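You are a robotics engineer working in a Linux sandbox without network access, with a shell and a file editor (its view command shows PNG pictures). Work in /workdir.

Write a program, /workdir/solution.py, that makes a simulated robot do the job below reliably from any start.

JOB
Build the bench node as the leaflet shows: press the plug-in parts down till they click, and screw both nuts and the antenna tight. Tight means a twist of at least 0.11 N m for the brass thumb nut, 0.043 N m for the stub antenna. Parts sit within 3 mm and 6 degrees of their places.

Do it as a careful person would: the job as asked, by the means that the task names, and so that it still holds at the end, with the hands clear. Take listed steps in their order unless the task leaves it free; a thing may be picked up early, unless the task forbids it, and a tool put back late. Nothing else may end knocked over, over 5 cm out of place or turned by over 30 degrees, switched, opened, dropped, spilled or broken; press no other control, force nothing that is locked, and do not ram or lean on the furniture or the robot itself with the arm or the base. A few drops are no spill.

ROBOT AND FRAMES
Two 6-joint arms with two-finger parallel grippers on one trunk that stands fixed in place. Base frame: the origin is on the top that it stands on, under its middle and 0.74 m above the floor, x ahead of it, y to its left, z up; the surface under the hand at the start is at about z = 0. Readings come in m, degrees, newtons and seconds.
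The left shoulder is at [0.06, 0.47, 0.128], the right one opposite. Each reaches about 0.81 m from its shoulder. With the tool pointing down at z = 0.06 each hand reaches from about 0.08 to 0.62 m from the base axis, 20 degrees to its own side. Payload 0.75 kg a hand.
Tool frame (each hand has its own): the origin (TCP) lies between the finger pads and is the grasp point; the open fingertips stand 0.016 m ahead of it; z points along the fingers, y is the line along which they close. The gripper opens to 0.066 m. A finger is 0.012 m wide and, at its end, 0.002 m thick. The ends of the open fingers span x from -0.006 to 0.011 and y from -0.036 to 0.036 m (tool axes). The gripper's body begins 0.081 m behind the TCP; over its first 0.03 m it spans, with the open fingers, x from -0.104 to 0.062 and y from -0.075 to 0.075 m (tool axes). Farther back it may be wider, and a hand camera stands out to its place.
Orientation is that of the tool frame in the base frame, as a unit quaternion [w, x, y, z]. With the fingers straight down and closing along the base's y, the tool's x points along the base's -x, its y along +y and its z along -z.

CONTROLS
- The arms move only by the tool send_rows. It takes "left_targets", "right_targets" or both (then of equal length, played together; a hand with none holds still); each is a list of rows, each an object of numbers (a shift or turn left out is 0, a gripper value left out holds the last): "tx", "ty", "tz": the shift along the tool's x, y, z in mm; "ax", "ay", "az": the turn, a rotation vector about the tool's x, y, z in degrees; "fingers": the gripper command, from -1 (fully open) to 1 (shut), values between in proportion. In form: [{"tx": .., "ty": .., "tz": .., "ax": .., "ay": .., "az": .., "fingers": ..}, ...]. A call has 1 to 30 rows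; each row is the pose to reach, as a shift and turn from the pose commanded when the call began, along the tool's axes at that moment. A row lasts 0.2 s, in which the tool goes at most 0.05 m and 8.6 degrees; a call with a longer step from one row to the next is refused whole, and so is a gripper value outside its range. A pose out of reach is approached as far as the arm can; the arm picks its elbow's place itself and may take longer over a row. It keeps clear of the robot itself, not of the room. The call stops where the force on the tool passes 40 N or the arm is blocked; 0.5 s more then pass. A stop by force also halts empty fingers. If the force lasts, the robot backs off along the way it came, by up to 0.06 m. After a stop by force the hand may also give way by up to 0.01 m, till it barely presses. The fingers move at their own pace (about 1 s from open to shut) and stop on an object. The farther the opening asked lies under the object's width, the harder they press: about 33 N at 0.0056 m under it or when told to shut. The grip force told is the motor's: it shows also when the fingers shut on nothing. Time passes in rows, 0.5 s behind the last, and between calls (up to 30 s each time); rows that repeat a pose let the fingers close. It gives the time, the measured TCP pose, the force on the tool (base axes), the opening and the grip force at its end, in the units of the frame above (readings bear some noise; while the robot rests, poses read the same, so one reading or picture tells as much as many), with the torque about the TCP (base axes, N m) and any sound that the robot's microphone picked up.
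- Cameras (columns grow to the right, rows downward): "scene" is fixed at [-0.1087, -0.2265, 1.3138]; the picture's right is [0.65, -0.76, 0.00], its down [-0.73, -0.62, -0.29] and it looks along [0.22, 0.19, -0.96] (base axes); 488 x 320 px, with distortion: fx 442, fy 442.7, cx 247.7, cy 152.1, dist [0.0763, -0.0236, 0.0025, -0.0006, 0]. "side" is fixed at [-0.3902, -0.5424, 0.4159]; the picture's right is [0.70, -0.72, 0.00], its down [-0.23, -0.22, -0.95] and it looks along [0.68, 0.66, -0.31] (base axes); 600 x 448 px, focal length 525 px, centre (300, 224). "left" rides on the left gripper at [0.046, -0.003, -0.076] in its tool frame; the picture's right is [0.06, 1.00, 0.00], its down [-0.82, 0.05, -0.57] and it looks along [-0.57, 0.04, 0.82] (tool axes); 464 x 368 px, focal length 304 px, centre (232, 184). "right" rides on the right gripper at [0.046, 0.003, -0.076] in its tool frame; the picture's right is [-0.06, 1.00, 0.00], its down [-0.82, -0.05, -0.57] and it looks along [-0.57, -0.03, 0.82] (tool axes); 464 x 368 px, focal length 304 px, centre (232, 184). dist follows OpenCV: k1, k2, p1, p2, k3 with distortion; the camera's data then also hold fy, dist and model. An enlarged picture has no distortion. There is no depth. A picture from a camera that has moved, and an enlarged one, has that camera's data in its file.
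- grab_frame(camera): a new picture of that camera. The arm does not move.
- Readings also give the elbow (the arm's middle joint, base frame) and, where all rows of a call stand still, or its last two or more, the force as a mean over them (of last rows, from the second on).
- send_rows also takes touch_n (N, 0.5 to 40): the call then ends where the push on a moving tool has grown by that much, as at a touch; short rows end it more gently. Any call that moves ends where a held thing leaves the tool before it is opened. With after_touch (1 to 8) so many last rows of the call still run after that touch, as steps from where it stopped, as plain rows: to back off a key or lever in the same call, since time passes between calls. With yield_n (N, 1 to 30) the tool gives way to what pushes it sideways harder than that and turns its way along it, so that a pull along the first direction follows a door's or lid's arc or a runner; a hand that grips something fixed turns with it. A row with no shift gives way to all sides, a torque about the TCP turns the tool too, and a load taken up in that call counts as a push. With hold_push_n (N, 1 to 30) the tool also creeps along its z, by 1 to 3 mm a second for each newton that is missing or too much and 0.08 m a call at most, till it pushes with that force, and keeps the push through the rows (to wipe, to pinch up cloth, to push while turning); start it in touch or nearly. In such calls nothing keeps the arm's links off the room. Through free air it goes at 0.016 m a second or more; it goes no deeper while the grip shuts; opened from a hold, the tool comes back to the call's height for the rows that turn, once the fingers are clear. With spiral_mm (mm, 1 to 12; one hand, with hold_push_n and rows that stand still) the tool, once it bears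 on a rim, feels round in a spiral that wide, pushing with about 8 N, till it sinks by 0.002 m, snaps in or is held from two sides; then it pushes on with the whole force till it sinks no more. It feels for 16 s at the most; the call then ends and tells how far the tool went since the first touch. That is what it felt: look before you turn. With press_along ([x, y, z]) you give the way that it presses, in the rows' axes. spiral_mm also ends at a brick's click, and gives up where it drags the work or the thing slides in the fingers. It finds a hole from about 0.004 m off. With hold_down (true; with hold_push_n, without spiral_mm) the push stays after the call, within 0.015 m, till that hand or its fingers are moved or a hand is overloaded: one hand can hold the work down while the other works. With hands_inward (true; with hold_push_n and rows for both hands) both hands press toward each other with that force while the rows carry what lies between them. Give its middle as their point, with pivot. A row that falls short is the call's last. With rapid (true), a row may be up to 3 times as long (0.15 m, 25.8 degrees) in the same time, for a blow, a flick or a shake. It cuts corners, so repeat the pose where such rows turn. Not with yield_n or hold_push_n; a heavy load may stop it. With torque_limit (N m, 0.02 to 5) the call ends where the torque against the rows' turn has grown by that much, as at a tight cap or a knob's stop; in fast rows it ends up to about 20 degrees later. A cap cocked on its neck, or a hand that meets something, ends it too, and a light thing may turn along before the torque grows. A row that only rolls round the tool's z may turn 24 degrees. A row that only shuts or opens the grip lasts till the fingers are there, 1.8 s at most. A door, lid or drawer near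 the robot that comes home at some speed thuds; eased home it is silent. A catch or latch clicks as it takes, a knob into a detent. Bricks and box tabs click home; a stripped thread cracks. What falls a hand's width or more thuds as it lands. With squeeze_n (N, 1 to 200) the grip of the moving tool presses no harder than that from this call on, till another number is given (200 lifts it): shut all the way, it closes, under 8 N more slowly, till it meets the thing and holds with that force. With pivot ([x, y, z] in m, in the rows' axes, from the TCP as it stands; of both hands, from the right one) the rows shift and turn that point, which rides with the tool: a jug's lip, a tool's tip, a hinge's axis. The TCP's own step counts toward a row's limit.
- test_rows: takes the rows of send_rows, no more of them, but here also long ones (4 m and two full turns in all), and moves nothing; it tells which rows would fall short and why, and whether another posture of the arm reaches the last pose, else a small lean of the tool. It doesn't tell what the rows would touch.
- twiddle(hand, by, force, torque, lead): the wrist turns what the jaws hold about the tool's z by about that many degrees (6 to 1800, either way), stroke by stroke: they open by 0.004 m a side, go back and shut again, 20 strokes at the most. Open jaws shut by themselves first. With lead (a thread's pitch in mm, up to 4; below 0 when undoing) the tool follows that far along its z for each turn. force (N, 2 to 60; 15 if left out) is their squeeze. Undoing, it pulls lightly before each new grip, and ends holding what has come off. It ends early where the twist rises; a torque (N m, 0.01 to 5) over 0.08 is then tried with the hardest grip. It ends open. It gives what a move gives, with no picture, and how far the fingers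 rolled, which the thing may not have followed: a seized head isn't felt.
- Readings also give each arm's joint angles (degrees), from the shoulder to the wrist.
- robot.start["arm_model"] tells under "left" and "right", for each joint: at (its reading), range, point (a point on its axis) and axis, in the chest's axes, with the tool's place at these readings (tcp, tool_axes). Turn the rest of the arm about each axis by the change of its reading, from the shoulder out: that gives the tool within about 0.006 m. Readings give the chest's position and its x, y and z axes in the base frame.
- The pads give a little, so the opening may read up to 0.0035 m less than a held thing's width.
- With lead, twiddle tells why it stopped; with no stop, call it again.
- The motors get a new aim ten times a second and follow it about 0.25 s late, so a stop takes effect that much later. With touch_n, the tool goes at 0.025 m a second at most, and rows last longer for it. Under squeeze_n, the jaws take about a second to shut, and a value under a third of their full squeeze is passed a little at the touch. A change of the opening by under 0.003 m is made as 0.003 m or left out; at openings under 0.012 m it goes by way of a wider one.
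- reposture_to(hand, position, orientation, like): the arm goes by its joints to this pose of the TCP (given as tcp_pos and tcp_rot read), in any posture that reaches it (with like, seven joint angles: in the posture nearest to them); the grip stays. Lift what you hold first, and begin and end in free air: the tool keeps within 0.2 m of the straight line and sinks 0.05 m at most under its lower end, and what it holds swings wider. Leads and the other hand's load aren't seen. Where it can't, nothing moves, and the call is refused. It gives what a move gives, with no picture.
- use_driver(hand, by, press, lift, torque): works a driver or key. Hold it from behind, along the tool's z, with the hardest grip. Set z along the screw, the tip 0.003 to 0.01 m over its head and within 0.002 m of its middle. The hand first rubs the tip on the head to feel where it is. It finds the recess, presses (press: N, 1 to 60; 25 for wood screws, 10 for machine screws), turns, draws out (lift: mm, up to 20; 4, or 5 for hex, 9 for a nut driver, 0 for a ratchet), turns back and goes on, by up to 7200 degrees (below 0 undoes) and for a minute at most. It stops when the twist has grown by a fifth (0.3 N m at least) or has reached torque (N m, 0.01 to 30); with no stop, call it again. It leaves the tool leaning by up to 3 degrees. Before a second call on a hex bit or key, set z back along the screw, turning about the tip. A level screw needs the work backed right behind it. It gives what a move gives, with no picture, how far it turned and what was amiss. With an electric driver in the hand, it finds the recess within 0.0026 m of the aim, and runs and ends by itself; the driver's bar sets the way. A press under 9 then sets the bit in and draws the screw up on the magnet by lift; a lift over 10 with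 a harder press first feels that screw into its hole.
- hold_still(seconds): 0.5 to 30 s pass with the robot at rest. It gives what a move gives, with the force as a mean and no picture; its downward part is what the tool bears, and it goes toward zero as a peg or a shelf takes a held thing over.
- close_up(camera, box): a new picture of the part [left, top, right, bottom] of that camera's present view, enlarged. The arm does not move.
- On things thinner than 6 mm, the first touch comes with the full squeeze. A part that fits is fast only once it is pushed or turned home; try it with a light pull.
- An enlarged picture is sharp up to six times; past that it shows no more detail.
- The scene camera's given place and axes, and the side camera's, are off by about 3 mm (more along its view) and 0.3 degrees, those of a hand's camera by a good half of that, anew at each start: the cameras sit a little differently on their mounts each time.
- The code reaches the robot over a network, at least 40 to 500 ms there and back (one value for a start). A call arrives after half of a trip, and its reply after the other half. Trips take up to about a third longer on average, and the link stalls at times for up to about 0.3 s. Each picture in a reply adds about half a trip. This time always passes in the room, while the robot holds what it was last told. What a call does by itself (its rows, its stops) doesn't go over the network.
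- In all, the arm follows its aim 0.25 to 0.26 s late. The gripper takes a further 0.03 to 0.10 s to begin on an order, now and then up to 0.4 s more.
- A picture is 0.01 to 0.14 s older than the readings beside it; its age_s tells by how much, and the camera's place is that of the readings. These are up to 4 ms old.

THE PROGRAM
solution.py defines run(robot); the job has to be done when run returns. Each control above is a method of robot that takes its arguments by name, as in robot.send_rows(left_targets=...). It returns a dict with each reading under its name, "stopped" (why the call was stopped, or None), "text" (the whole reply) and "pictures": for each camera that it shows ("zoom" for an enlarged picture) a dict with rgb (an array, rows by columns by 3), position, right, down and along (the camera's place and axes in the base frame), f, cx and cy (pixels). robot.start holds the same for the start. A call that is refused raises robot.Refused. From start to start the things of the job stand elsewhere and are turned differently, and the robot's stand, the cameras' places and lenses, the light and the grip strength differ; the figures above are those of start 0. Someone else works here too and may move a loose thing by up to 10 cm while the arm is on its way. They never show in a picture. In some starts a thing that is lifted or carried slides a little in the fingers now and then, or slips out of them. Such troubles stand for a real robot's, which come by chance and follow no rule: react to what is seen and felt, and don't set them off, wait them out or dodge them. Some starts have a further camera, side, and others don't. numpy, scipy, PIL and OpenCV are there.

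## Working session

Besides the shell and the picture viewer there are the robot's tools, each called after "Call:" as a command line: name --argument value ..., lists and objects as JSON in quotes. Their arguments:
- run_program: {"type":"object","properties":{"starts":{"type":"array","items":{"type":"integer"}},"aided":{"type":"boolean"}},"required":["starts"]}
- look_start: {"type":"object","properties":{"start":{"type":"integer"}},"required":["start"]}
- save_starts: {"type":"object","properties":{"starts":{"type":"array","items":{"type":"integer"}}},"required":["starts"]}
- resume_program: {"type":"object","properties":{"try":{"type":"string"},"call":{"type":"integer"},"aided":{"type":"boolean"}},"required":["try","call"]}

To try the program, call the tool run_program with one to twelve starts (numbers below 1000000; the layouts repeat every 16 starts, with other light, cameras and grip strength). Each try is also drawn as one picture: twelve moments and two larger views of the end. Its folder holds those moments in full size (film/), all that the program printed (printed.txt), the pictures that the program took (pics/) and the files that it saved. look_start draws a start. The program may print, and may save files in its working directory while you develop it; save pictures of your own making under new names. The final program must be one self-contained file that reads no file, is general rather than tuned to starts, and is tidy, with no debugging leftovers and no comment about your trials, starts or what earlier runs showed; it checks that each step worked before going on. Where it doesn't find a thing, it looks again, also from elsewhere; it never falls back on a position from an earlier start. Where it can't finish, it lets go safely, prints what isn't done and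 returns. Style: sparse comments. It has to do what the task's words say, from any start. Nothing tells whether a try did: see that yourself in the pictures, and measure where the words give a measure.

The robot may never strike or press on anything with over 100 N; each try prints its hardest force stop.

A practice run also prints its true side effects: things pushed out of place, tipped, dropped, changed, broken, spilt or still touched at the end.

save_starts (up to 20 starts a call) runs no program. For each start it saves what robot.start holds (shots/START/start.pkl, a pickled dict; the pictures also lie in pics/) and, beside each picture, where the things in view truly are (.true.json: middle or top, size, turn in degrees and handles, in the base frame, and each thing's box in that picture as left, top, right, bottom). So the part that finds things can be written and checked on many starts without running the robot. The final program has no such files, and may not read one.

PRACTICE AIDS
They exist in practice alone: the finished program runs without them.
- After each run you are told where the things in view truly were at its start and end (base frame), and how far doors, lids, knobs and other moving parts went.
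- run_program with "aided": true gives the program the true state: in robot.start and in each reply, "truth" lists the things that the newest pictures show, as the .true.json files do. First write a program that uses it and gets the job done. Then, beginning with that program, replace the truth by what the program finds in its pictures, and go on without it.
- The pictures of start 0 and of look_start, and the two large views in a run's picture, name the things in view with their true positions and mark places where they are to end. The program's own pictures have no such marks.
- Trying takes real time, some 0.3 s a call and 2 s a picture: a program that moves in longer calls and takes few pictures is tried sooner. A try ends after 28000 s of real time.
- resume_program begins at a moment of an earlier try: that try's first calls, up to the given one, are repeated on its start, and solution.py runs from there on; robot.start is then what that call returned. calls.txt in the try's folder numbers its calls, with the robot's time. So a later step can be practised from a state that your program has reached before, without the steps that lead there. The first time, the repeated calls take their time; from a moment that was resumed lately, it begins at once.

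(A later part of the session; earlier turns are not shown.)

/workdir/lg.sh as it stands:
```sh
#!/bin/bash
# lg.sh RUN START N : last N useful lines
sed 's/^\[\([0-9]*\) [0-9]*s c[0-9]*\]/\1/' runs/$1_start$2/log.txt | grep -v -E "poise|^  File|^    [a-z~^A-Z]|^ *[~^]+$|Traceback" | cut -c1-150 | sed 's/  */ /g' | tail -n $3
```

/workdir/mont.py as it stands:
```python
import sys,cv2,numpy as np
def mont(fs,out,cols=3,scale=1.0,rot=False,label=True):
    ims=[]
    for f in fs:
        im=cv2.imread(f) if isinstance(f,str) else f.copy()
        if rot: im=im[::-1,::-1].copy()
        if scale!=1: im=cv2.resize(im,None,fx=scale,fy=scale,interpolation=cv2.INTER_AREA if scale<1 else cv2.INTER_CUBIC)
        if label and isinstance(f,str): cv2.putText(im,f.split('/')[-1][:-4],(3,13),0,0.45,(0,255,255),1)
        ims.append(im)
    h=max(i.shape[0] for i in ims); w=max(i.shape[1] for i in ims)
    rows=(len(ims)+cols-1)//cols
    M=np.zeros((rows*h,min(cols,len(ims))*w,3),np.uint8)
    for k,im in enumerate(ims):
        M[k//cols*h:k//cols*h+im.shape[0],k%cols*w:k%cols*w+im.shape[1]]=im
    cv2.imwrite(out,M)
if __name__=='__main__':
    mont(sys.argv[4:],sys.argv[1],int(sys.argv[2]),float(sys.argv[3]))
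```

Call:
run_program --starts '[0,2,4,13]'

```text
start 0: the program ran to its end; ended at 302 s after 136 calls; force stops 0; side effects: none; picture: runs/024_start0/film.png
truly, at the start (base frame, m): node chassis middle [0.186, 0.263, 0.021], turned 28.0 degrees; computer board middle [0.255, 0.019, 0.031], turned -84.0 degrees; controller board middle [0.345, 0.203, 0.008], turned -153.0 degrees; nylon spacer middle [0.194, -0.054, 0.01], turned -73.0 degrees; nylon spacer middle [0.262, 0.125, 0.01], turned -107.0 degrees; chip cooler middle [0.442, 0.116, 0.008], turned -161.0 degrees; brass thumb nut middle [0.257, -0.292, 0.008], turned 80.0 degrees; brass thumb nut middle [0.358, -0.102, 0.016], turned -81.0 degrees; four-pole plug middle [0.315, -0.246, 0.006], turned -124.0 degrees; three-pole plug middle [0.174, 0.061, 0.006], turned 102.0 degrees; radio module middle [0.423, -0.058, 0.01], turned 108.0 degrees; clip-in fan middle [0.271, -0.121, 0.01], turned 102.0 degrees; stub antenna middle [0.348, -0.184, 0.033], turned 88.0 degrees; board rest middle [0.335, 0.08, 0.011], turned -90.0 degrees; peg block middle [0.35, -0.106, 0.008], turned -92.0 degrees; board rest middle [0.255, 0.024, 0.011], turned -84.0 degrees
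truly, at the end (base frame, m): node chassis middle [0.186, 0.263, 0.021], turned 28.0 degrees; computer board middle [0.185, 0.264, 0.022], turned 28.0 degrees; controller board middle [0.345, 0.203, 0.008], turned -153.0 degrees; nylon spacer middle [0.194, -0.054, 0.01], turned -73.0 degrees; nylon spacer middle [0.262, 0.125, 0.01], turned -107.0 degrees; chip cooler middle [0.442, 0.116, 0.008], turned -161.0 degrees; brass thumb nut middle [0.257, -0.292, 0.008], turned 80.0 degrees; brass thumb nut middle [0.358, -0.102, 0.016], turned -81.0 degrees; four-pole plug middle [0.315, -0.246, 0.006], turned -124.0 degrees; three-pole plug middle [0.174, 0.061, 0.006], turned 102.0 degrees; radio module middle [0.423, -0.058, 0.01], turned 108.0 degrees; clip-in fan middle [0.271, -0.121, 0.01], turned 102.0 degrees; stub antenna middle [0.348, -0.184, 0.033], turned 88.0 degrees; knurled nut middle [0.235, 0.444, 0.019], turned 90.0 degrees; knurled nut middle [0.235, 0.396, 0.019], turned 90.0 degrees; grey fuse carrier middle [0.275, 0.52, 0.013], turned -84.0 degrees

start 2: the program ran to its end; ended at 1774 s after 904 calls; force stops 0; side effects: none; picture: runs/024_start2/film.png
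truly, at the start (base frame, m): node chassis middle [0.254, -0.03, 0.021], turned -99.0 degrees; computer board middle [0.257, 0.151, 0.031], turned -85.0 degrees; controller board middle [0.44, 0.207, 0.008], turned 61.0 degrees; nylon spacer middle [0.471, -0.045, 0.01], turned 163.0 degrees; nylon spacer middle [0.245, -0.164, 0.01], turned 32.0 degrees; chip cooler middle [0.064, 0.083, 0.008], turned 137.0 degrees; brass thumb nut middle [0.123, -0.09, 0.008], turned 107.0 degrees; brass thumb nut middle [0.373, -0.2, 0.008], turned 78.0 degrees; four-pole plug middle [0.309, -0.225, 0.006], turned -33.0 degrees; three-pole plug middle [0.137, -0.036, 0.006], turned 127.0 degrees; radio module middle [0.258, -0.261, 0.01], turned -112.0 degrees; clip-in fan middle [0.197, -0.153, 0.01], turned 166.0 degrees; stub antenna middle [0.379, -0.112, 0.033], turned 102.0 degrees; board rest middle [0.335, 0.13, 0.011], turned -90.0 degrees; peg block middle [0.363, -0.036, 0.008], turned -78.0 degrees; board rest middle [0.256, 0.157, 0.011], turned -85.0 degrees
truly, at the end (base frame, m): node chassis middle [0.247, -0.042, 0.021], turned -99.0 degrees; computer board middle [0.246, -0.042, 0.022], turned -99.0 degrees; controller board middle [0.246, -0.041, 0.032], turned -99.0 degrees; nylon spacer middle [0.223, -0.051, 0.025], turned -53.0 degrees; nylon spacer middle [0.232, 0.006, 0.025], turned 60.0 degrees; chip cooler middle [0.247, -0.025, 0.024], turned -99.0 degrees; brass thumb nut middle [0.232, 0.006, 0.044], turned -148.0 degrees; brass thumb nut middle [0.223, -0.051, 0.044], turned 159.0 degrees; four-pole plug middle [0.252, -0.087, 0.047], turned -99.0 degrees; three-pole plug middle [0.224, -0.083, 0.047], turned -99.0 degrees; radio module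 middle [0.256, -0.062, 0.046], turned -99.0 degrees; clip-in fan middle [0.253, -0.027, 0.046], turned -99.0 degrees; stub antenna middle [0.273, 0.0, 0.066], turned 167.0 degrees; locking bar middle [0.315, 0.43, 0.006], turned -90.0 degrees; scrap tray middle [0.271, -0.465, 0.014], turned -90.0 degrees; long thumb nut middle [0.191, -0.606, 0.057], turned -90.0 degrees

start 4: the program ran to its end; ended at 1300 s after 591 calls; force stops 0; side effects: none; picture: runs/024_start4/film.png
truly, at the start (base frame, m): node chassis middle [0.222, -0.076, 0.021], turned -179.0 degrees; computer board middle [0.239, 0.109, 0.031], turned -109.0 degrees; controller board middle [0.438, 0.095, 0.008], turned 115.0 degrees; nylon spacer middle [0.191, -0.228, 0.01], turned -79.0 degrees; nylon spacer middle [0.261, -0.339, 0.01], turned 33.0 degrees; chip cooler middle [0.456, -0.005, 0.008], turned -7.0 degrees; brass thumb nut middle [0.392, -0.211, 0.008], turned -33.0 degrees; brass thumb nut middle [0.236, -0.239, 0.008], turned -118.0 degrees; four-pole plug middle [0.078, 0.019, 0.006], turned -65.0 degrees; three-pole plug middle [0.096, -0.057, 0.006], turned 90.0 degrees; radio module middle [0.236, -0.196, 0.01], turned 19.0 degrees; clip-in fan middle [0.07, -0.195, 0.01], turned 45.0 degrees; stub antenna middle [0.327, -0.2, 0.033], turned 88.0 degrees; grey fuse carrier middle [0.275, 0.52, 0.013], turned -84.0 degrees; locking bar middle [0.315, 0.38, 0.006], turned -90.0 degrees; knurled nut middle [0.235, 0.444, 0.019], turned 90.0 degrees
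truly, at the end (base frame, m): node chassis middle [0.219, -0.082, 0.021], turned -180.0 degrees; computer board middle [0.218, -0.082, 0.022], turned -179.0 degrees; controller board middle [0.218, -0.082, 0.032], turned -180.0 degrees; nylon spacer middle [0.263, -0.059, 0.025], turned -89.0 degrees; nylon spacer middle [0.205, -0.06, 0.025], turned -82.0 degrees; chip cooler middle [0.234, -0.08, 0.024], turned -179.0 degrees; brass thumb nut middle [0.206, -0.06, 0.044], turned -94.0 degrees; brass thumb nut middle [0.264, -0.06, 0.044], turned 19.0 degrees; four-pole plug middle [0.078, 0.019, 0.006], turned -65.0 degrees; three-pole plug middle [0.096, -0.057, 0.006], turned 90.0 degrees; radio module middle [0.236, -0.196, 0.01], turned 19.0 degrees; clip-in fan middle [0.07, -0.195, 0.01], turned 45.0 degrees; stub antenna middle [0.327, -0.2, 0.033], turned 88.0 degrees; knurled nut middle [0.235, 0.444, 0.019], turned 90.0 degrees; grey fuse carrier middle [0.275, 0.52, 0.013], turned -84.0 degrees; locking bar middle [0.315, 0.38, 0.006], turned -90.0 degrees

start 13: the program ran to its end; ended at 363 s after 187 calls; force stops 0; side effects: none; picture: runs/024_start13/film.png
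truly, at the start (base frame, m): node chassis middle [0.124, -0.079, 0.021], turned -176.0 degrees; computer board middle [0.245, 0.092, 0.031], turned -77.0 degrees; controller board middle [0.411, 0.131, 0.008], turned 105.0 degrees; nylon spacer middle [0.065, -0.175, 0.01], turned 16.0 degrees; nylon spacer middle [0.396, -0.151, 0.01], turned -24.0 degrees; chip cooler middle [0.104, 0.088, 0.008], turned -80.0 degrees; brass thumb nut middle [0.371, -0.036, 0.008], turned -24.0 degrees; brass thumb nut middle [0.152, -0.296, 0.008], turned 131.0 degrees; four-pole plug middle [0.206, -0.161, 0.006], turned -59.0 degrees; three-pole plug middle [0.406, -0.252, 0.006], turned -116.0 degrees; radio module middle [0.424, -0.074, 0.01], turned -90.0 degrees; clip-in fan middle [0.126, -0.218, 0.01], turned -91.0 degrees; stub antenna middle [0.284, -0.214, 0.033], turned 88.0 degrees; board rest middle [0.335, 0.08, 0.011], turned -90.0 degrees; board rest middle [0.243, 0.098, 0.011], turned -77.0 degrees; peg block middle [0.287, -0.136, 0.008], turned -92.0 degrees
truly, at the end (base frame, m): node chassis middle [0.281, -0.315, 0.021], turned -180.0 degrees; computer board middle [0.245, 0.092, 0.031], turned -77.0 degrees; controller board middle [0.411, 0.131, 0.008], turned 105.0 degrees; nylon spacer middle [0.065, -0.175, 0.01], turned 16.0 degrees; nylon spacer middle [0.396, -0.151, 0.01], turned -24.0 degrees; chip cooler middle [0.104, 0.088, 0.008], turned -80.0 degrees; brass thumb nut middle [0.371, -0.036, 0.008], turned -24.0 degrees; brass thumb nut middle [0.152, -0.296, 0.008], turned 131.0 degrees; four-pole plug middle [0.206, -0.161, 0.006], turned -59.0 degrees; three-pole plug middle [0.406, -0.252, 0.006], turned -116.0 degrees; radio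 module middle [0.424, -0.074, 0.01], turned -90.0 degrees; clip-in fan middle [0.126, -0.218, 0.01], turned -91.0 degrees; stub antenna middle [0.284, -0.214, 0.033], turned 88.0 degrees; board rest middle [0.243, 0.098, 0.011], turned -77.0 degrees; board rest middle [0.335, 0.08, 0.011], turned -90.0 degrees; knurled nut middle [0.235, 0.444, 0.019], turned 90.0 degrees
```

```bash
cd /workdir; for s in 0 2 4 13; do echo "--- $s"; grep -E "TROUBLE|CRASH|GAVE UP|ALL DONE|=====" runs/024_start$s/log.txt; grep -A14 CRASH runs/024_start$s/log.txt; done
```

```text
--- 0
[94 211s c53] ===== computer board
[132 280s c61] ===== cooler
[134 285s c62] TROUBLE no grip takes the cooler to its place
[134 285s c62] TROUBLE no grip takes the cooler to its place
[134 285s c63] TROUBLE no grip takes the cooler to its place
[134 285s c63] TROUBLE no grip takes the cooler to its place
[134 285s c63] TROUBLE no grip takes the cooler to its place
[134 285s c64] TROUBLE no grip takes the cooler to its place
[134 285s c64] TROUBLE no grip takes the cooler to its place
[134 285s c65] TROUBLE no grip takes the cooler to its place
[134 285s c65] TROUBLE no grip takes the cooler to its place
[134 285s c65] TROUBLE no grip takes the cooler to its place
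[134 285s c66] TROUBLE no grip takes the cooler to its place
[134 285s c66] TROUBLE no grip takes the cooler to its place
[134 285s c66] TROUBLE no grip takes the cooler to its place
[134 285s c67] TROUBLE no grip takes the cooler to its place
[134 285s c67] TROUBLE no grip takes the cooler to its place
[134 285s c67] TROUBLE no grip takes the cooler to its place
[134 285s c68] TROUBLE no grip takes the cooler to its place
[134 285s c68] TROUBLE no grip takes the cooler to its place
[134 285s c69] TROUBLE no grip takes the cooler to its place
[134 285s c69] TROUBLE no grip takes the cooler to its place
[134 285s c69] TROUBLE no grip takes the cooler to its place
[134 285s c70] TROUBLE no grip takes the cooler to its place
[134 285s c70] TROUBLE no grip takes the cooler to its place
[134 285s c70] GAVE UP cooler
--- 2
[102 229s c62] ===== computer board
[144 298s c68] ===== cooler
[200 398s c71] ===== spacer
[240 460s c74] ===== spacer
[277 520s c77] ===== controller board
[339 631s c82] ===== nut
[457 891s c89] ===== nut
[555 1104s c95] ===== three-pole plug
[661 1296s c102] ===== four-pole plug
[740 1443s c112] ===== radio
[776 1503s c114] ===== fan
[820 1575s c118] ===== antenna
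[901 1762s c123] ALL DONE
--- 4
[98 232s c59] ===== computer board
[147 329s c63] ===== cooler
[184 404s c65] ===== spacer
[219 463s c68] ===== spacer
[257 528s c71] ===== controller board
[329 674s c75] ===== nut
[333 681s c76] TROUBLE the nut is not where it was
[475 998s c88] ===== nut
[586 1279s c95] ===== three-pole plug
[588 1281s c96] TROUBLE no grip takes the three-pole plug to its place
[588 1281s c96] TROUBLE no grip takes the three-pole plug to its place
[588 1281s c96] TROUBLE no grip takes the three-pole plug to its place
[588 1281s c96] TROUBLE no grip takes the three-pole plug to its place
[588 1281s c97] TROUBLE no grip takes the three-pole plug to its place
[588 1281s c97] TROUBLE no grip takes the three-pole plug to its place
[588 1281s c97] TROUBLE no grip takes the three-pole plug to its place
[588 1281s c97] TROUBLE no grip takes the three-pole plug to its place
[588 1281s c98] TROUBLE no grip takes the three-pole plug to its place
[588 1281s c98] TROUBLE no grip takes the three-pole plug to its place
[588 1281s c98] TROUBLE no grip takes the three-pole plug to its place
[588 1281s c99] TROUBLE no grip takes the three-pole plug to its place
[588 1281s c99] TROUBLE no grip takes the three-pole plug to its place
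[588 1281s c99] TROUBLE no grip takes the three-pole plug to its place
[588 1281s c99] TROUBLE no grip takes the three-pole plug to its place
[588 1281s c100] TROUBLE no grip takes the three-pole plug to its place
[588 1281s c100] TROUBLE no grip takes the three-pole plug to its place
[588 1281s c100] TROUBLE no grip takes the three-pole plug to its place
[588 1281s c100] TROUBLE no grip takes the three-pole plug to its place
[588 1281s c101] TROUBLE no grip takes the three-pole plug to its place
[588 1281s c101] TROUBLE no grip takes the three-pole plug to its place
[588 1281s c101] TROUBLE no grip takes the three-pole plug to its place
[588 1281s c102] TROUBLE no grip takes the three-pole plug to its place
[588 1281s c102] GAVE UP three-pole plug
--- 13
[92 203s c51] ===== computer board
[107 233s c53] TROUBLE stopped in row 4 (right hand): the held thing left the tool; the commanded pose is now the measured one
[165 343s c62] TROUBLE the fingers can't get down round the computer board
[166 344s c62] TROUBLE a pose was out of reach
[167 345s c62] TROUBLE a pose was out of reach
[168 346s c62] TROUBLE a pose was out of reach
[169 346s c62] TROUBLE a pose was out of reach
[170 347s c62] TROUBLE a pose was out of reach
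[171 348s c62] TROUBLE a pose was out of reach
[172 349s c62] TROUBLE a pose was out of reach
[173 350s c62] TROUBLE a pose was out of reach
[174 351s c62] TROUBLE a pose was out of reach
[175 352s c62] TROUBLE a pose was out of reach
[176 353s c62] TROUBLE a pose was out of reach
[177 354s c62] TROUBLE a pose was out of reach
[178 355s c62] TROUBLE a pose was out of reach
[179 356s c62] TROUBLE a pose was out of reach
[180 356s c62] TROUBLE a pose was out of reach
[181 358s c62] TROUBLE a pose was out of reach
[182 358s c62] TROUBLE a pose was out of reach
[183 359s c62] TROUBLE a pose was out of reach
[183 359s c62] GAVE UP computer board
[184 360s c62] TROUBLE a pose was out of reach
[185 361s c62] TROUBLE a pose was out of reach
[186 362s c62] TROUBLE a pose was out of reach
[187 363s c62] TROUBLE a pose was out of reach
```

```bash
cd /workdir && cat src/g_plan.py && cat src/f_arm.py
```

```text
# ---------------------------------------------------------------- planning

GRID, GRID_SIZE = np.array([-150.0, -750.0]), (900, 1500)
BACK, LIFT, PLAY = 45.0, 40.0, 3.5


class Thing:
    """sure: seen close up since it was last disturbed. seated: on the node. fast: home for good."""

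    def __init__(self, kind, T=None):
        self.kind, self.T, self.origin = kind, T, T
        self.sure = self.missing = self.seated = self.fast = False

    @property
    def middle(self):
        return apply(self.T, self.kind.middle)

    def solids(self):
        return moved(self.kind.solids, self.T)

    def hull(self):
        return apply(self.T, self.kind.hull)


def paint_on(grid, points, value):
    polygon = cv2.convexHull(np.round((points[:, :2] - GRID)[:, ::-1] * 16).astype(np.int32))
    cv2.fillConvexPoly(grid, polygon, float(value), cv2.LINE_8, 4)


def fixtures():
    """Heights of what stands round the work: the robot's pole and arm bases, the leaflets and the bins."""
    x, y = np.ogrid[:GRID_SIZE[0], :GRID_SIZE[1]]
    x, y = x + GRID[0], y + GRID[1]
    heights = np.clip((x - 488) * 1.9, 0, 270) + 0 * y
    heights = np.maximum(heights, np.where((x > 488) & (y > 60), 85, 0))
    heights = np.maximum(heights, np.where(y < -470, np.clip((x - 440) * 1.9, 0, 270), 0))
    for middle, radius, height in (((0, 0), 52, 50), ((0, 0), 40, 110), ((-25, 0), 45, 600), ((60, 470), 110, 12),
                                   ((60, -470), 110, 12), ((60, 470), 75, 400), ((60, -470), 75, 400)):
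        heights = np.maximum(heights, np.where(np.hypot(x - middle[0], y - middle[1]) < radius, height, 0))
    return heights.astype(np.float32)


FIXTURES = fixtures()


class Relief:
    """Heights over the bench on a 1 mm grid, widened a little for the fingers and more for the rest of the hand."""

    def __init__(self, ground, things):
        heights = np.zeros(GRID_SIZE, np.float32)
        for solid in sorted((s for thing in things for s in thing.solids()), key=lambda s: s.corners[:, 2].max()):
            paint_on(heights, solid.corners, solid.corners[:, 2].max())
        self.heights = np.maximum(heights, ground)
        self.near = cv2.dilate(np.maximum(heights, FIXTURES), cv2.getStructuringElement(cv2.MORPH_CROSS, (3, 3)))
        self.far = cv2.dilate(self.heights, np.ones((25, 25)))

    @staticmethod
    def at(grid, points):
        cell = np.clip(np.round(points[..., :2] - GRID).astype(np.int32), 0, np.array(GRID_SIZE) - 1)
        return grid[cell[..., 0], cell[..., 1]]

    def over(self, grid, poses, points):
        """The least height of the points over the grid, for each pose."""
        P = (points @ poses[..., :3, :3].swapaxes(-1, -2) + poses[..., None, :3, 3]).astype(np.float32)
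        return (P[..., 2] - self.at(grid, P)).min(-1)

    def clearance(self, poses, width, load=()):
        points = np.concatenate([BODY, finger_points(width)[::3], np.reshape(load, (-1, 3))])
        return self.over(self.far, poses, points)


def lean_of(poses):
    return np.degrees(np.arccos(np.clip(-poses[..., 2, 2], -1, 1)))


def grip_costs(arm, relief, kind, grips, poses, rise=LIFT, care=1.0, play=PLAY, slack=0.0):
    """For each pose of a thing and each grip: what taking or leaving it there costs, and the tool's pose for that.

    slack eases the margins, for a grip that has already been taken."""
    G = np.array([grip.G for grip in grips])
    tools = np.asarray(poses)[:, None, None] @ kind.symmetry[None, None] @ G[None, :, None]
    costs = np.full(tools.shape[:3], np.inf)
    n, g, s = np.nonzero((tools[..., 2, 2] < -np.cos(np.radians(61 + 4 * slack))) & (np.abs(tools[..., 2, 1]) < 0.45))
    T = tools[n, g, s]
    q = arm.joints(T)
    room = np.min([joint_room(arm.side, v) for v in (q, arm.joints(T @ shift(z=-BACK)), arm.joints(shift(z=rise) @ T))], 0)
    cost = (np.array([grip.cost for grip in grips])[g] + care * ((lean_of(T) / 45) ** 2 + np.maximum(1.6 - q[:, 2] / 30, 0) ** 2)
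            + 0.3 * np.square(np.maximum(1 - room / (5, 10, 15, 20, 20, 30), 0)).sum(1) + 0.1 * (q[:, 3] / 90) ** 2)
    widths = np.array([grip.width for grip in grips])[g]
    for width in set(widths):
        k = np.flatnonzero((widths == width) & (room.min(1) > 1 - slack / 2))
        fingers = np.r_[finger_points(min(width + 2 * play, WIDEST)), finger_points(width)[:36]]
        for part in np.array_split(k, len(k) // 1500 + 1):
            body = relief.over(relief.far, T[part], BODY)
            tips = relief.over(relief.near, T[part], fingers)
            extra = 0.03 * np.maximum(15 - body, 0) + 0.15 * np.maximum(2.5 - tips, 0)
            costs[n[part], g[part], s[part]] = np.where((tips > 0.9 - slack) & (body > 5 - slack), cost[part] + extra, np.inf)
    return costs, tools


def route(arm, relief, goal, width):
    """Joint postures that take the hand and its load over everything to the goal."""
    load = apply(arm.hold, arm.load.kind.hull) if arm.load else ()
    ends, hub, best = [arm.pose, goal], np.array([270.0, 240.0 * SIDE[arm.side], 0.0]), (-np.inf, None)
    for level, pull in ((0, 0), (70, 0), (100, 0), (130, 0), (100, 40), (130, 40), (130, 90), (180, 90), (180, 160)):
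        ways = [shift(*(unit((hub - T[:3, 3]) * (1, 1, 0)) * pull + Z * max(level - T[2, 3], 0))) @ T for T in ends]
        stops = [arm.q, *arm.joints(np.array(ways)), arm.joints(goal)]
        if np.isnan(stops).any() or (level and arm.room(np.array(ways)).min() < 0):
            continue
        legs = []
        for a, b in zip(stops, stops[1:]):
            n = int(np.ceil(max(np.abs(b - a) / (4.5, 4.5, 5.5, 7, 7, 7.2)) - 0.02))
            legs.append([a + (b - a) * (i + 1) / n for i in range(n)])
        poses = np.array([arm.pose_at(q) for q in [stops[1]] + legs[1]])
        clear = relief.clearance(poses, width, load).min()
        if clear > best[0] + 1:
            best = clear, sum(legs, [])
        if clear > 14:
            break
    if best[0] < 0:
        raise Trouble("no clear way for the " + arm.side + " arm")
    return best[1] or [arm.q]


ATTITUDES = np.array([turn(Z * yaw) @ pose(DOWN) @ turn(Y * pitch) @ turn(X * side) for yaw in range(0, 360, 20)
                      for pitch in (-30, -15, 0, 12, 24, 36, 50) for side in (-30, -15, 0, 15, 30)])


def viewpoints(arm, relief, point, distances, spot=(0, -0.2)):
    """Clear poses from which the camera has the point at that spot of its picture, with the lines of sight."""
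    poses = np.repeat(ATTITUDES, len(distances), 0)
    rays = poses[:, :3, :3] @ arm.eye[:3, :3] @ unit(np.r_[spot, 1.0])
    sights = rays * np.tile(distances, len(ATTITUDES))[:, None]
    poses[:, :3, 3] = point - sights - poses[:, :3, :3] @ arm.eye[:3, 3]
    good = np.flatnonzero((arm.room(poses) > 3) & (rays[:, 2] < -0.5))
    good = good[relief.clearance(poses[good], WIDEST) > 25]
    return poses[good], sights[good]


def best_viewpoint(arm, relief, point, distance, bearing):
    poses, sights = viewpoints(arm, relief, point, distance * np.array([0.8, 1, 1.3, 1.7]))
    if not len(poses):
        return np.inf, arm, None
    cost = (np.degrees(np.arccos(np.clip(unit(sights) @ unit(bearing), -1, 1))) / 12 + np.abs(poses[:, 2, 1])
            + 3 * np.abs(np.log(norm(sights, axis=1) / distance)) + np.abs(arm.joints(poses) - arm.q).max(1) / 80)
    return cost.min(), arm, poses[cost.argmin()]


def free_spots(relief, anchors, radius):
    """Near each anchor, the place with the most bare bench round it."""
    room = cv2.distanceTransform((relief.heights[::5, ::5] < 0.5).astype(np.uint8), cv2.DIST_L2, 5) * 5
    places = np.stack(np.indices(room.shape), -1) * 5.0 + GRID
    merit = np.where(room > radius + 10, np.minimum(room, radius + 55), -np.inf)
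    return [places[np.unravel_index((merit - 0.35 * norm(places - a, axis=-1)).argmax(), room.shape)] for a in anchors]


def stages(relief, kind):
    """Poses in which a thing may be put down to be taken anew, with their costs."""
    anchors = [(240, 0), (310, 0), (270, -120), (270, 120), (300, -260), (300, 260)]
    found = []
    for x, y in {tuple(spot) for spot in free_spots(relief, np.array(anchors), kind.radius)}:
        for R, cost in kind.lies:
            for yaw in (0,) if kind.round and abs(R[2, 2]) > 0.99 else range(0, 360, 30):
                if cost is not None:
                    found.append((kind.resting(rot(Z * yaw) @ R, x, y), cost))
    return np.array([T for T, _ in found]), np.array([cost for _, cost in found])


def site_costs(arms, poses):
    """How awkward the work on the node is, for each pose of the chassis: the tool has to stand upright over it."""
    places = np.array([(x, y, z) for x, y in STUDS + ((-45, 20), (44, -15), (44, 13)) for z in (45, 115)])
    tools = np.tile(pose(DOWN), (len(poses), len(places), 1, 1))
    tools[..., :3, 3] = places @ poses[:, :3, :3].swapaxes(1, 2) + poses[:, None, :3, 3]
    costs = []
    for arm in arms:
        q = arm.joints(tools)
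        room = joint_room(arm.side, q)[..., :5]
        cost = np.square(np.maximum(1 - room / (9, 10, 15, 20, 20), 0)).sum(-1) + np.maximum(2.2 - q[..., 2] / 30, 0) ** 2
        costs.append(np.where(room.min(-1) > 1.5, cost, np.inf).reshape(len(poses), -1, 2).max(2))
    return np.min(costs, 0).mean(1)


def sites(arms, relief, chassis):
    """Free places for the chassis, the best first, and their costs."""
    room = cv2.distanceTransform((relief.heights < 0.5).astype(np.uint8), cv2.DIST_L2, 5)
    poses = np.array([shift(x, y) @ spin for spin in spins(24) for x in range(110, 421, 15) for y in range(-360, 361, 15)])
    footprint = np.array([(x, y, 0) for x in np.linspace(-68, 68, 11) for y in np.linspace(-40, 40, 7)])
    spare = relief.over(-room, poses, footprint)
    poses, spare = poses[spare > 10], spare[spare > 10]
    turned = np.abs(wrap(np.degrees(np.arctan2(poses[:, 1, 0], poses[:, 0, 0])) - heading(chassis.T[:3, 0])))
    costs = (site_costs(arms, poses) + np.maximum(1 - spare / 35, 0) + turned / 200
             + norm(poses[:, :2, 3] - chassis.T[:2, 3], axis=1) / 300)
    best = np.argsort(costs)[:300]
    return poses[best], costs[best]


def plan_carry(arms, relief, thing, direct, shunned):
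    """The arm, the grip and the tool's pose that begin the cheapest way to the goal, and the stage it ends at, if any.

    direct holds the cost of reaching the goal for each arm and grip."""
    kind, hop = thing.kind, 1.2
    start = [grip_costs(arm, relief, kind, kind.grips, [thing.T]) for arm in arms]
    for arm, tool in shunned:
        costs, tools = start[arms.index(arm)]
        costs += 2.0 * ((tools[..., :3, :3] * tool[:3, :3]).sum((-1, -2)) > 2.9)
    take, leave = np.array([costs[0].min(1) for costs, _ in start]), direct
    if (take + leave).min() > hop + 0.5:
        poses, extra = stages(relief, kind)
        stage = np.stack([grip_costs(arm, relief, kind, kind.grips, poses)[0].min(2) for arm in arms], 1)
        extra = extra + hop + norm(poses[:, :2, 3] - thing.T[:2, 3], axis=1) / 1000
        for _ in range(4):
            onward = stage + ((stage + leave).min((1, 2)) + extra)[:, None, None]
            leave = np.minimum(direct, onward.min(0))
    if not np.isfinite((take + leave).min()):
        raise Trouble("no grip takes the " + kind.name + " to its place")
    a, g = np.unravel_index((take + leave).argmin(), take.shape)
    tool = start[a][1][0, g, start[a][0][0, g].argmin()]
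    note("plan", kind.name, arms[a].side, "final", direct[a, g] <= leave[a, g], "cost", take[a, g], leave[a, g], "lean", lean_of(tool), "w", kind.grips[g].width)  #D
    return arms[a], kind.grips[g], tool, None if direct[a, g] <= leave[a, g] else poses[onward[:, a, g].argmin()]


# ---------------------------------------------------------------- arms

STIFFNESS = np.radians([130.0, 280.0, 230.0, 40.0, 100.0, 12.0])
CENTRE = np.array([280.0, 0.0, 60.0])
SHOULDER, WRIST = np.eye(6)[[1, 5]]


class Trouble(Exception):
    """A move or a check went wrong; the step is taken up again."""


class Resisted(Trouble):
    """A turn met the twist at which it was to end."""


class Friction:
    """How far the joints trail their aims, learnt by a Kalman filter.

    Its state: the error of the commanded pose as it is reckoned, each joint's sag and each joint's dead band."""

    def __init__(self, side):
        self.side, self.state = side, np.r_[np.zeros(12), np.ones(6)]
        self.spread = np.diag(np.r_[np.zeros(6), 0.05, 0.3, 0.15, 0.1, 0.1, 0.05, 0.4, 0.2, [0.4] * 4] ** 2)
        self.doubt(4, 0.5)

    def doubt(self, mm, degrees):
        self.spread[:6], self.spread[:, :6] = 0, 0
        self.spread[:6, :6] = np.diag(np.repeat([mm, degrees], 3) ** 2)

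    def model(self, q):
        reach = norm((chain(self.side, q)[1][4] - shoulder(self.side))[:2])
        return (np.array([0, -0.0018 * reach, -0.25, 0, 0, 0]),
                np.array([0.09, 0.35 + 0.0016 * reach, 0.22, 0.12, 0.1, 0.1]))

    def lead(self, q, way):
        sag, band = self.model(q)
        return sag + self.state[6:12] + way * band * np.clip(self.state[12:], 0.3, 2.5)

    def learn(self, q, way, trailed, distance):
        """Take in a move that ended in free air. Returns the correction of the commanded pose."""
        drift = np.array([0.3, 1, 1, 0.7, 0.7, 0.3]) * (0.02 + 0.004 * distance)
        self.spread[6:12, 6:12] += np.diag(drift ** 2)
        H = np.c_[-np.linalg.pinv(jacobian(self.side, q, CENTRE)), np.eye(6), np.diag(way * self.model(q)[1])][way != 0]
        noise = np.diag(np.array([0.07, 0.13, 0.13, 0.11, 0.13, 0.11])[way != 0] ** 2) * (1 + min(distance, 20) / 10)
        gain = self.spread @ H.T @ np.linalg.inv(H @ self.spread @ H.T + noise)
        self.state += gain @ np.clip(trailed - self.lead(q, way), -1.5, 1.5)[way != 0]
        self.spread -= gain @ H @ self.spread
        error, self.state[:6] = self.state[:6].copy(), 0
        return pose(rot(error[3:]), CENTRE + error[:3]) @ shift(*-CENTRE)


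class Arm:
    """One arm and its camera. Poses are true ones: the joints' readings corrected by their offsets."""

    def __init__(self, robot, side):
        self.robot, self.side = robot, side
        self.offsets, self.lean, self.friction, self.clicks = np.zeros(6), np.zeros(3), Friction(side), 0
        self.read(robot.start)
        self.sent = chain(side, self.q)[0]
        self.camera = robot.start["pictures"][side]
        u, _, vt = np.linalg.svd(np.c_[self.camera["right"], self.camera["down"], self.camera["along"]])
        self.eye = inv(self.sent) @ pose(u @ vt, np.array(self.camera["position"]) * 1000)
        self.bench, self.load, self.hold = COLOUR[0], None, None

    def read(self, reply):
        """The joint readings are coarse; the tool's reading refines them."""
        w, x, y, z = reply[self.side + "_tcp_rot"]
        told = pose(Rotation.from_quat([x, y, z, w]).as_matrix(), np.array(reply[self.side + "_tcp_pos"]) * 1000)
        q = np.delete(reply[self.side + "_joint angles"], 2) * np.where(JOINT_AXES[:, 1], 1, -SIDE[self.side])
        T, weight = chain(self.side, q)[0], np.repeat([1 / 0.12, 1 / 0.05], 3)
        J = jacobian(self.side, q, T[:3, 3]) * weight[:, None]
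        miss = np.r_[told[:3, 3] - T[:3, 3], rotvec(told @ inv(T))] * weight
        self.q = q + np.linalg.solve(J.T @ J + np.eye(6) / 0.03 ** 2, J.T @ miss)
        self.width = reply[self.side + "_grip_width"] * 1000
        self.force = np.array(reply.get(self.side + "_mean force", reply[self.side + "_force"]))  #D
        self.clicks += "snap" in reply.get("text", "")
        self.reply = reply

    def pose_at(self, q):
        return chain(self.side, q + self.offsets)[0]

    @property
    def pose(self):
        return self.pose_at(self.q)

    @property
    def aim(self):
        aim = solve_joints(self.side, self.sent)
        return self.q if np.isnan(aim).any() else aim

    @property
    def grip(self):
        return Grip(inv(self.hold), None, self.width + 1, WIDEST, 0.0)

    def joints(self, T):
        return solve_joints(self.side, T) - self.offsets

    def room(self, T):
        return joint_room(self.side, self.joints(T)).min(-1)

    def send(self, aims, opening=None, turn_rate=7.8, **options):
        """Play joint aims as rows."""
        poses = []
        for aim in aims:
            last, T = poses[-1] if poses else self.sent, chain(self.side, aim)[0]
            n = int(np.ceil(max(np.array(gap(last, T)) / (44, turn_rate)) + 1e-6))
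            poses += [blend(last, T, (i + 1) / n) for i in range(n)]
        for first in range(0, len(poses), 30):
            rows = [inv(self.sent) @ T for T in poses[first:first + 30]]
            rows = [dict(zip(("tx", "ty", "tz", "ax", "ay", "az"), map(float, np.r_[D[:3, 3], rotvec(D)]))) for D in rows]
            if opening is not None:
                rows = [dict(row, fingers=float(np.clip(1 - 2 * opening / WIDEST, -1, 1))) for row in rows]
            self.read(self.robot.send_rows(**{self.side + "_targets": rows}, **options))
            self.sent, stop = poses[first:first + 30][-1], self.reply["stopped"]
            if stop or "out of reach" in self.reply["text"]:
                self.sent = chain(self.side, self.q)[0]
                self.friction.doubt(4, 0.5)
                raise (Resisted if "torque grew" in (stop or "") else Trouble)(stop or "a pose was out of reach")

    def follow(self, path, opening=None, free=True, wiggle=0.0):
        """Go along joint postures, leading each joint by as much as its friction holds it back.

        A wiggle of the last joint at the end brings the others closer to their aims."""
        if np.isnan(path).any():
            raise Trouble("a pose was out of reach")
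        start = q = self.q
        aim, way, aims = self.aim, np.zeros(6), []
        before = path[-2] if len(path) > 1 else q
        ease = (0.55, 0.85) if np.abs(path[-1] - before).max() > 0.6 else ()
        for goal in [*path[:-1], *(before + share * (path[-1] - before) for share in ease), path[-1]]:
            going = np.abs(goal - q) > 0.035
            way = np.where(going, np.sign(goal - q), way)
            slack = q + self.friction.lead(q, 0.6 * way)
            if not aims and (slack[1] - aim[1]) * way[1] > 0.3:
                aims.append(np.where((slack - aim) * way > 0, slack, aim))
            q = np.where(going, goal, q)
            aim = np.where(way != 0, q + self.friction.lead(q, way), aim)
            aims.append(aim)
        if wiggle:
            aims[-1:] = [aim + WRIST * wiggle * share for share in (1, -1, 0.5, 0)]
            way[5] = 0
        self.send(aims + aims[-1:], opening)
        if free and way.any():
            self.sent = self.friction.learn(self.q, way, aim - self.q, np.abs(self.q - start).max()) @ self.sent
        trace(self, start, path[-1], way)  #D

    def line(self, T, stride=12.0):
        here = self.pose
        n = int(np.ceil(max(np.array(gap(here, T)) / (stride, 6.0)) + 1e-6))
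        return self.joints(np.array([blend(here, T, (i + 1) / n) for i in range(n)]))

    def move(self, T, stride=12.0, opening=None, free=True):
        self.follow(self.line(T, stride), opening, free)

    def miss(self, T, point=PAD):
        return apply(T, point) - apply(self.pose, point)

    def lever(self, point):
        """How a point on the tool moves for one degree of each joint."""
        return jacobian(self.side, self.q + self.offsets, apply(self.pose, point))[:3]

    def poise(self, T, point, within, tries=10):
        """Hover just over T, where a dip of the shoulder alone brings the point to its place.

        The joints stick and slip, so only the first three correct, and only as far as is needed."""
        for n in range(tries):
            J, miss = self.lever(point), self.miss(T, point)
            height, aside = -miss[2], miss - J[:, 1] * miss[2] / J[2, 1]
            askew = gap(self.pose, self.pose_at(self.joints(T) + SHOULDER * height / J[2, 1]))[1]
            note("   poise", n, aside[:2], height, askew)  #D
            if askew > 0.7 + 0.05 * n or norm(aside) > 3.5:
                self.follow([self.joints(T) + SHOULDER * 3.5 / J[2, 1]], wiggle=1.5)
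            elif 0.6 < height < 5 and norm(aside) < within * (1 + 0.1 * n):
                return
            else:
                step = np.linalg.solve(J[:, :3], aside)
                step *= norm(J[:2, :3], axis=0) * np.abs(step) > 0.55 * within
                then = height + J[2, 2] * step[2]
                step[1] = 0 if 1.3 < then < 4.7 else (3.2 - then) / J[2, 1]
                self.follow([self.q + np.r_[step, 0, 0, 0]], wiggle=1.5)

    def dip(self, depth, point=PAD, free=False):
        """Lower a point on the tool by the shoulder alone."""
        step, n = SHOULDER * -depth / self.lever(point)[2, 1], int(abs(depth) / 2) + 1
        self.follow([self.q + step * (i + 1) / n for i in range(n)], free=free, wiggle=0.9)

    def settle(self, T, point):
        """Dip or rise till a point on the tool is level with its place at T."""
        for _ in range(4):
            low = self.miss(T, point)[2]
            if not -0.7 < low < 1.3:
                self.dip(np.clip(-low - 0.2, -4, 4), point)

    def roll(self, by, rows, **options):
        """Turn the last joint alone; tells whether a twist ended the turn."""
        try:
            self.send([self.aim + WRIST * by * (i + 1) / rows for i in range(rows)], None, 23.9, **options)
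        except Resisted:
            return True
        return False

    def fingers(self, opening):
        self.send([self.aim], opening)

    def let_go(self, play):
        self.load.T, self.load = self.pose @ self.hold, None
        self.fingers(min(self.width + 2 + 2 * play, WIDEST))

    def push(self, force, point, rows=4):
        """Press down at a point on the tool with the joints' springs, so that no force goes sideways."""
        give = np.degrees(self.lever(point)[2]) / 1000 * -force / STIFFNESS
        start, goal = self.aim, self.q + self.friction.lead(self.q, 0.5 * np.sign(give) * SHOULDER) + give
        self.send([start + (goal - start) * min((i + 1) / rows, 1) for i in range(rows + 2)])

    def snap(self, box):
        """A picture of a part of the camera's view, with the joints' readings and the opening that go with it."""
        return self.robot.close_up(camera=self.side, box=[float(v) for v in box])["pictures"]["zoom"], self.q, self.width

    def view(self, picture, q, width):
        tool = self.pose_at(q)
        load = moved(self.load.kind.solids, self.hold) if self.load else []
        view = View(picture, tool @ self.eye, self.bench, moved(finger_solids(width) + load, tool))
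        self.bench = view.bench
        return view

    def box_round(self, points, margin):
        """The part of the camera's view that shows the points and a margin round them."""
        seen = apply(inv(self.pose @ self.eye), points)
        depth, size = np.maximum(seen[:, 2:], 20), np.array(self.camera["rgb"].shape[1::-1])
        at = seen[:, :2] / depth * self.camera["f"] + (self.camera["cx"], self.camera["cy"])
        low, high = (np.clip(f(at + sign * margin * self.camera["f"] / depth, axis=0), 0, size)
                     for f, sign in ((np.min, -1), (np.max, 1)))
        span = size * np.clip(((high - low) / size).max(), 0.17, 1)
        corner = np.clip((low + high - span) / 2, 0, size - span)
        return np.r_[corner, corner + span]

    def look(self, points, margin):
        return self.view(*self.snap(self.box_round(points, margin)))

    def panorama(self):
        """The camera's whole view at twice the size."""
        w, h = np.array(self.camera["rgb"].shape[1::-1]) / 2
        tiles = [[self.snap((x, y, x + w, y + h))[0] for x in (0, w)] for y in (0, h)]
        rgb = stitch([[tile["rgb"] for tile in row] for row in tiles])
        return self.view(dict(tiles[0][0], rgb=rgb), self.q, self.width)
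```

```bash
cd /workdir && ls runs/024_start0/dbg | tr '\n' ' '; grep -E "found|sweep" runs/024_start0/log.txt; ./lg.sh 024 13 75 | cut -c1-220 | head -60
```

```text
001_spot.jpg 002_cal.jpg 003_cal.jpg 004_cal.jpg 005_cal.jpg 006_cal.jpg 007_cal.jpg 008_cal.jpg 009_cal.jpg 010_cal.jpg 011_cal.jpg 012_cal.jpg 013_cal.jpg 014_ground.jpg 015_inspect.jpg 016_inspect.jpg 017_check.jpg 018_check.jpg 019_check.jpg 020_check.jpg 021_hold.jpg 022_hold.jpg 023_hold.jpg 024_hold.jpg 025_check.jpg 026_height.jpg 027_inspect.jpg [4 13s c2] sweep right 143.04 342.87
[43 120s c5] sweep left 177.00 597.00
[48 124s c5] sweep left 105.00 420.00
[55 135s c5] sweep right 142.00 315.00
[60 141s c5] sweep right 63.00 173.00
[66 149s c5] sweep left 63.00 110.00
[71 154s c5] sweep left 17.00 47.00
[77 165s c5] sweep right 19.00 30.00
[83 173s c5] sweep left 8.00 11.00
[89 180s c5] sweep right 3.00 3.00
[93 180s c15] found controller board 1.36 [352.28 201.84   7.78]
[93 180s c18] found chassis 1.36 [194.91 261.78  21.5 ]
[93 180s c20] found peg block 0.86 [ 357.11 -107.76   10.56]
[93 180s c21] found board rest 1.18 [343.76  80.31   9.75]
[93 180s c25] found radio 1.41 [427.66 -60.8    9.31]
[93 180s c27] found four-pole plug 1.47 [ 317.15 -247.31    6.23]
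[93 180s c32] found three-pole plug 1.55 [180.73  60.91   6.24]
[93 180s c35] found nut 1.64 [ 259.26 -293.17    7.67]
[93 180s c38] found nut 1.47 [ 361.17 -107.51   18.39]
[93 180s c43] found fan 1.28 [ 278.17 -121.76    9.61]
[93 180s c48] found cooler 1.28 [448.84 114.44  10.11]
[93 180s c50] found antenna 1.35 [ 350.11 -187.49   34.94]
[93 180s c51] found spacer 1.40 [200.14 -53.62  10.09]
[93 180s c53] found spacer 1.03 [267.99 123.76  10.09]
75 sweep left 12.00 25.00
80 sweep left 7.00 13.00
87 sweep right 5.00 6.00
91 found controller board 1.50 [422.91 131.15 7.45]
91 found chassis 1.43 [135.32 -78.72 18.52]
91 found peg block 1.28 [ 296.08 -135.23 5.82]
91 found board rest 1.50 [347.13 79.84 12.19]
91 found radio 1.43 [436.65 -74.15 9.12]
91 found four-pole plug 1.52 [ 211.33 -162.73 6.35]
91 found three-pole plug 1.53 [ 410.81 -253.67 5.75]
91 found nut 1.66 [ 157.09 -294.32 7.61]
91 found nut 1.43 [379.03 -36.05 7.09]
91 found fan 1.49 [ 131.43 -217.46 8.55]
91 found cooler 1.39 [113.72 89.5 8.09]
91 found antenna 1.39 [ 293.38 -213.96 30.91]
91 found spacer 1.21 [ 78.06 -174.98 10.02]
91 found spacer 1.21 [ 401.22 -152.73 9.94]
92 checkpoint 0 call 92
92 ===== computer board
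94 #15 inspect node sup 0.91 len 917 d [-2.28 0.87 3.57] [-0.07 0.96 0. ]
94 plan chassis right final True cost 0.07 0.00 lean 0.27 w 3
96 #16 check chassis sup 0.78 len 356 d [ 0.12 0.02 -0.75] [ 0.19 0.04 -0.21]
98 #17 check chassis sup 0.72 len 282 d [-0.06 -0.11 0.39] [ 0.29 0.15 -0.05]
103 pick miss [ 1.4 -1.64 -0.64] force [-1.4 -4.1 0.1]
104 gripped chassis 3.80 3 26.50 force [-1.34 -3.92 0. ] moved [ 1.05 -1.13 -0.64]
106 #18 hold chassis sup 0.64 len 157 d [-0.08 -0.39 0.25] [0.6 0.35 0.05]
107 reply send_rows stopped in row 4 (right hand): the held thing left the tool; the commanded pose is now the measured one
107 TROUBLE stopped in row 4 (right hand): the held thing left the tool; the commanded pose is now the measured one
110 #19 inspect node sup 0.12 len 821 d [ 5.42 23.76 -0.86] [ -0.02 0.31 -10.23]
112 #20 inspect node sup 0.21 len 797 d [24.76 18.1 0.71] [ 0.1 -0.25 88.12]
113 sweep right 100.00 113.00
118 sweep right 13.00 13.00
122 sighted node 1.52 [157.71 -77.9 21.93]
124 #21 inspect node sup 0.88 len 785 d [-93.35 47.01 -0.08] [ -0.78 0.08 -175.24]
124 plan chassis right final True cost 0.08 0.00 lean 0.51 w 3
126 #22 check chassis sup 0.83 len 438 d [-0.47 -0.18 -0.13] [-0.19 0.23 -0.15]
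128 #23 check chassis sup 0.80 len 345 d [0.38 0. 0.44] [-0.15 0.07 0.02]
133 pick miss [ 0.22 0.32 -0.18] force [ 2.2 5. -1.3]
134 gripped chassis 3.80 3 26.30 force [ 1.56 2.76 -0.78] moved [ 0.36 0.41 -0.31]
136 #24 hold chassis sup 0.66 len 180 d [0.23 0.36 0.63] [-0.07 -0.38 0.29]
138 #25 hold chassis sup 0.70 len 184 d [-0.2 -0. 0.46] [-0.18 -0.04 -0.06]
140 put [2.37 1.5 1.39] [ 0.5 0.7 -0.6]
141 put [2.4 1.65 1.94] [-0.6 -0.4 1.8]
145 #26 check chassis sup 0.84 len 518 d [-0.34 0.4 -1.22] [-0.28 0.56 -0.11]
147 #27 inspect computer board sup 0.80 len 1121 d [ 0.04 0.91 -4.39] [1.5 0.21 0.15]
147 plan computer board right final True cost 0.70 0.38 lean 1.51 w 58
150 #28 check node sup 0.87 len 550 d [0.45 1.28 0.46] [ 0.31 -0.41 -0.09]
152 #29 check node sup 0.86 len 571 d [-0.04 -0.22 -0.06] [-0.02 0.01 0.07]
155 #30 check computer board sup 0.83 len 977 d [-0.2 0.13 4.44] [-1.23 0.53 -0.08]
157 #31 check computer board sup 0.80 len 972 d [ 0.05 -0.05 -0.36] [-0.4 0.16 -0.03]
165 pick miss [-0.92 -0.95 -4.3 ] force [-0.7 -3.4 -0.6]
165 TROUBLE the fingers can't get down round the computer board
166 TROUBLE a pose was out of reach
167 TROUBLE a pose was out of reach
168 TROUBLE a pose was out of reach
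169 TROUBLE a pose was out of reach
170 TROUBLE a pose was out of reach
171 TROUBLE a pose was out of reach
172 TROUBLE a pose was out of reach
173 TROUBLE a pose was out of reach
```

```bash
cd /workdir && sed -n '/#31 check/,/166 /p' runs/024_start13/log.txt | cut -c1-250 | head -30; grep -E "^(15[7-9]|16[0-6]) " runs/024_start13/trace.txt; grep -E "^ *(15[7-9]|16[0-7])" runs/024_start13/calls.txt | cut -c1-300; python3 mont.py /tmp/m.png 3 1 runs/024_start13/dbg/014_ground.jpg runs/024_start13/dbg/030* runs/024_start13/dbg/031* runs/024_start13/dbg/018*
```

```text
[157 326s c62] #31 check computer board sup 0.80 len 972 d [ 0.05 -0.05 -0.36] [-0.4   0.16 -0.03]
[158 329s c62]    poise 0 [0.28 1.35] 6.98 0.60
[159 331s c62]    poise 1 [ 0.07 -0.89] 1.65 0.33
[160 333s c62]    poise 2 [-0.76 -1.97] 5.21 0.06
[161 335s c62]    poise 3 [-0.6  -0.37] 1.99 0.11
[165 343s c62] pick miss [-0.92 -0.95 -4.3 ] force [-0.7 -3.4 -0.6]
[165 343s c62] TROUBLE the fingers can't get down round the computer board
[166 344s c62] TROUBLE a pose was out of reach
158 r d [-0.04 -0.4   3.06  0.09 -2.04 -0.19] way [-1 -1  1  1 -1 -1] err [ 0.06 -0.41  0.24 -0.21  0.04  0.17] mm [ 0.1  -0.26  2.98] st [-0.04  0.54 -1.73  0.02  0.9   0.09  1.23  1.03  1.89  1.1   1.65  1.37]
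159 r d [ 0.    0.66 -0.57  0.    0.    0.  ] way [ 0  1 -1  0  0  0] err [-0.02  1.27 -2.23  0.2   1.17 -0.2 ] mm [-0.32  0.74 -1.54] st [-0.06  0.9  -2.62  0.    1.31  0.06  1.19  1.    1.79  1.1   1.57  1.36]
160 r d [ 0.   -0.33  0.36  0.    0.    0.  ] way [ 0 -1  1  0  0  0] err [-0.05  0.29 -0.97  0.02  0.03  0.08] mm [1.22 2.15 2.01] st [-0.06  1.37 -3.52 -0.02  1.8   0.03  1.17  1.02  2.06  1.11  1.55  1.34]
161 r d [ 0.   -0.28  0.95  0.    0.    0.  ] way [ 0 -1  1  0  0  0] err [-0.03 -1.11  2.45 -0.03 -1.71  0.01] mm [ 0.49  0.23 -1.22] st [-0.07  2.31 -5.51 -0.    2.64  0.    1.14  0.99  1.98  1.12  1.53  1.31]
162 r d [0.   0.17 0.   0.   0.   0.  ] way [0 1 0 0 0 0] err [-0.03 -0.07 -1.11  0.13  0.69 -0.18] mm [0.22 1.18 6.56] st [-0.07  2.31 -5.51 -0.    2.64  0.    1.14  0.99  1.98  1.12  1.53  1.31]
163 r d [0.   0.39 0.   0.   0.   0.  ] way [0 1 0 0 0 0] err [-0.03 -0.39  0.91 -0.02 -0.18 -0.  ] mm [-0.21 -1.64 -0.72] st [-0.07  2.31 -5.51 -0.    2.64  0.    1.14  0.99  1.98  1.12  1.53  1.31]
164 r d [0.   0.18 0.   0.   0.   0.  ] way [0 1 0 0 0 0] err [ 0.01  0.11 -2.02 -0.01  0.86 -0.01] mm [0.97 2.96 9.38] st [-0.07  2.31 -5.51 -0.    2.64  0.    1.14  0.99  1.98  1.12  1.53  1.31]
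165 r d [0.   0.38 0.   0.   0.   0.  ] way [0 1 0 0 0 0] err [ 0.   -0.69  1.62 -0.02 -0.97  0.01] mm [-0.11 -0.4  -1.29] st [-0.07  2.31 -5.51 -0.    2.64  0.    1.14  0.99  1.98  1.12  1.53  1.31]
157 326.4 s close_up
158 328.7 s send_rows
159 331.0 s send_rows
160 332.9 s send_rows
161 335.0 s send_rows
162 336.8 s send_rows
163 339.0 s send_rows
164 340.6 s send_rows
165 342.8 s send_rows
166 343.7 s send_rows
167 344.6 s send_rows
```

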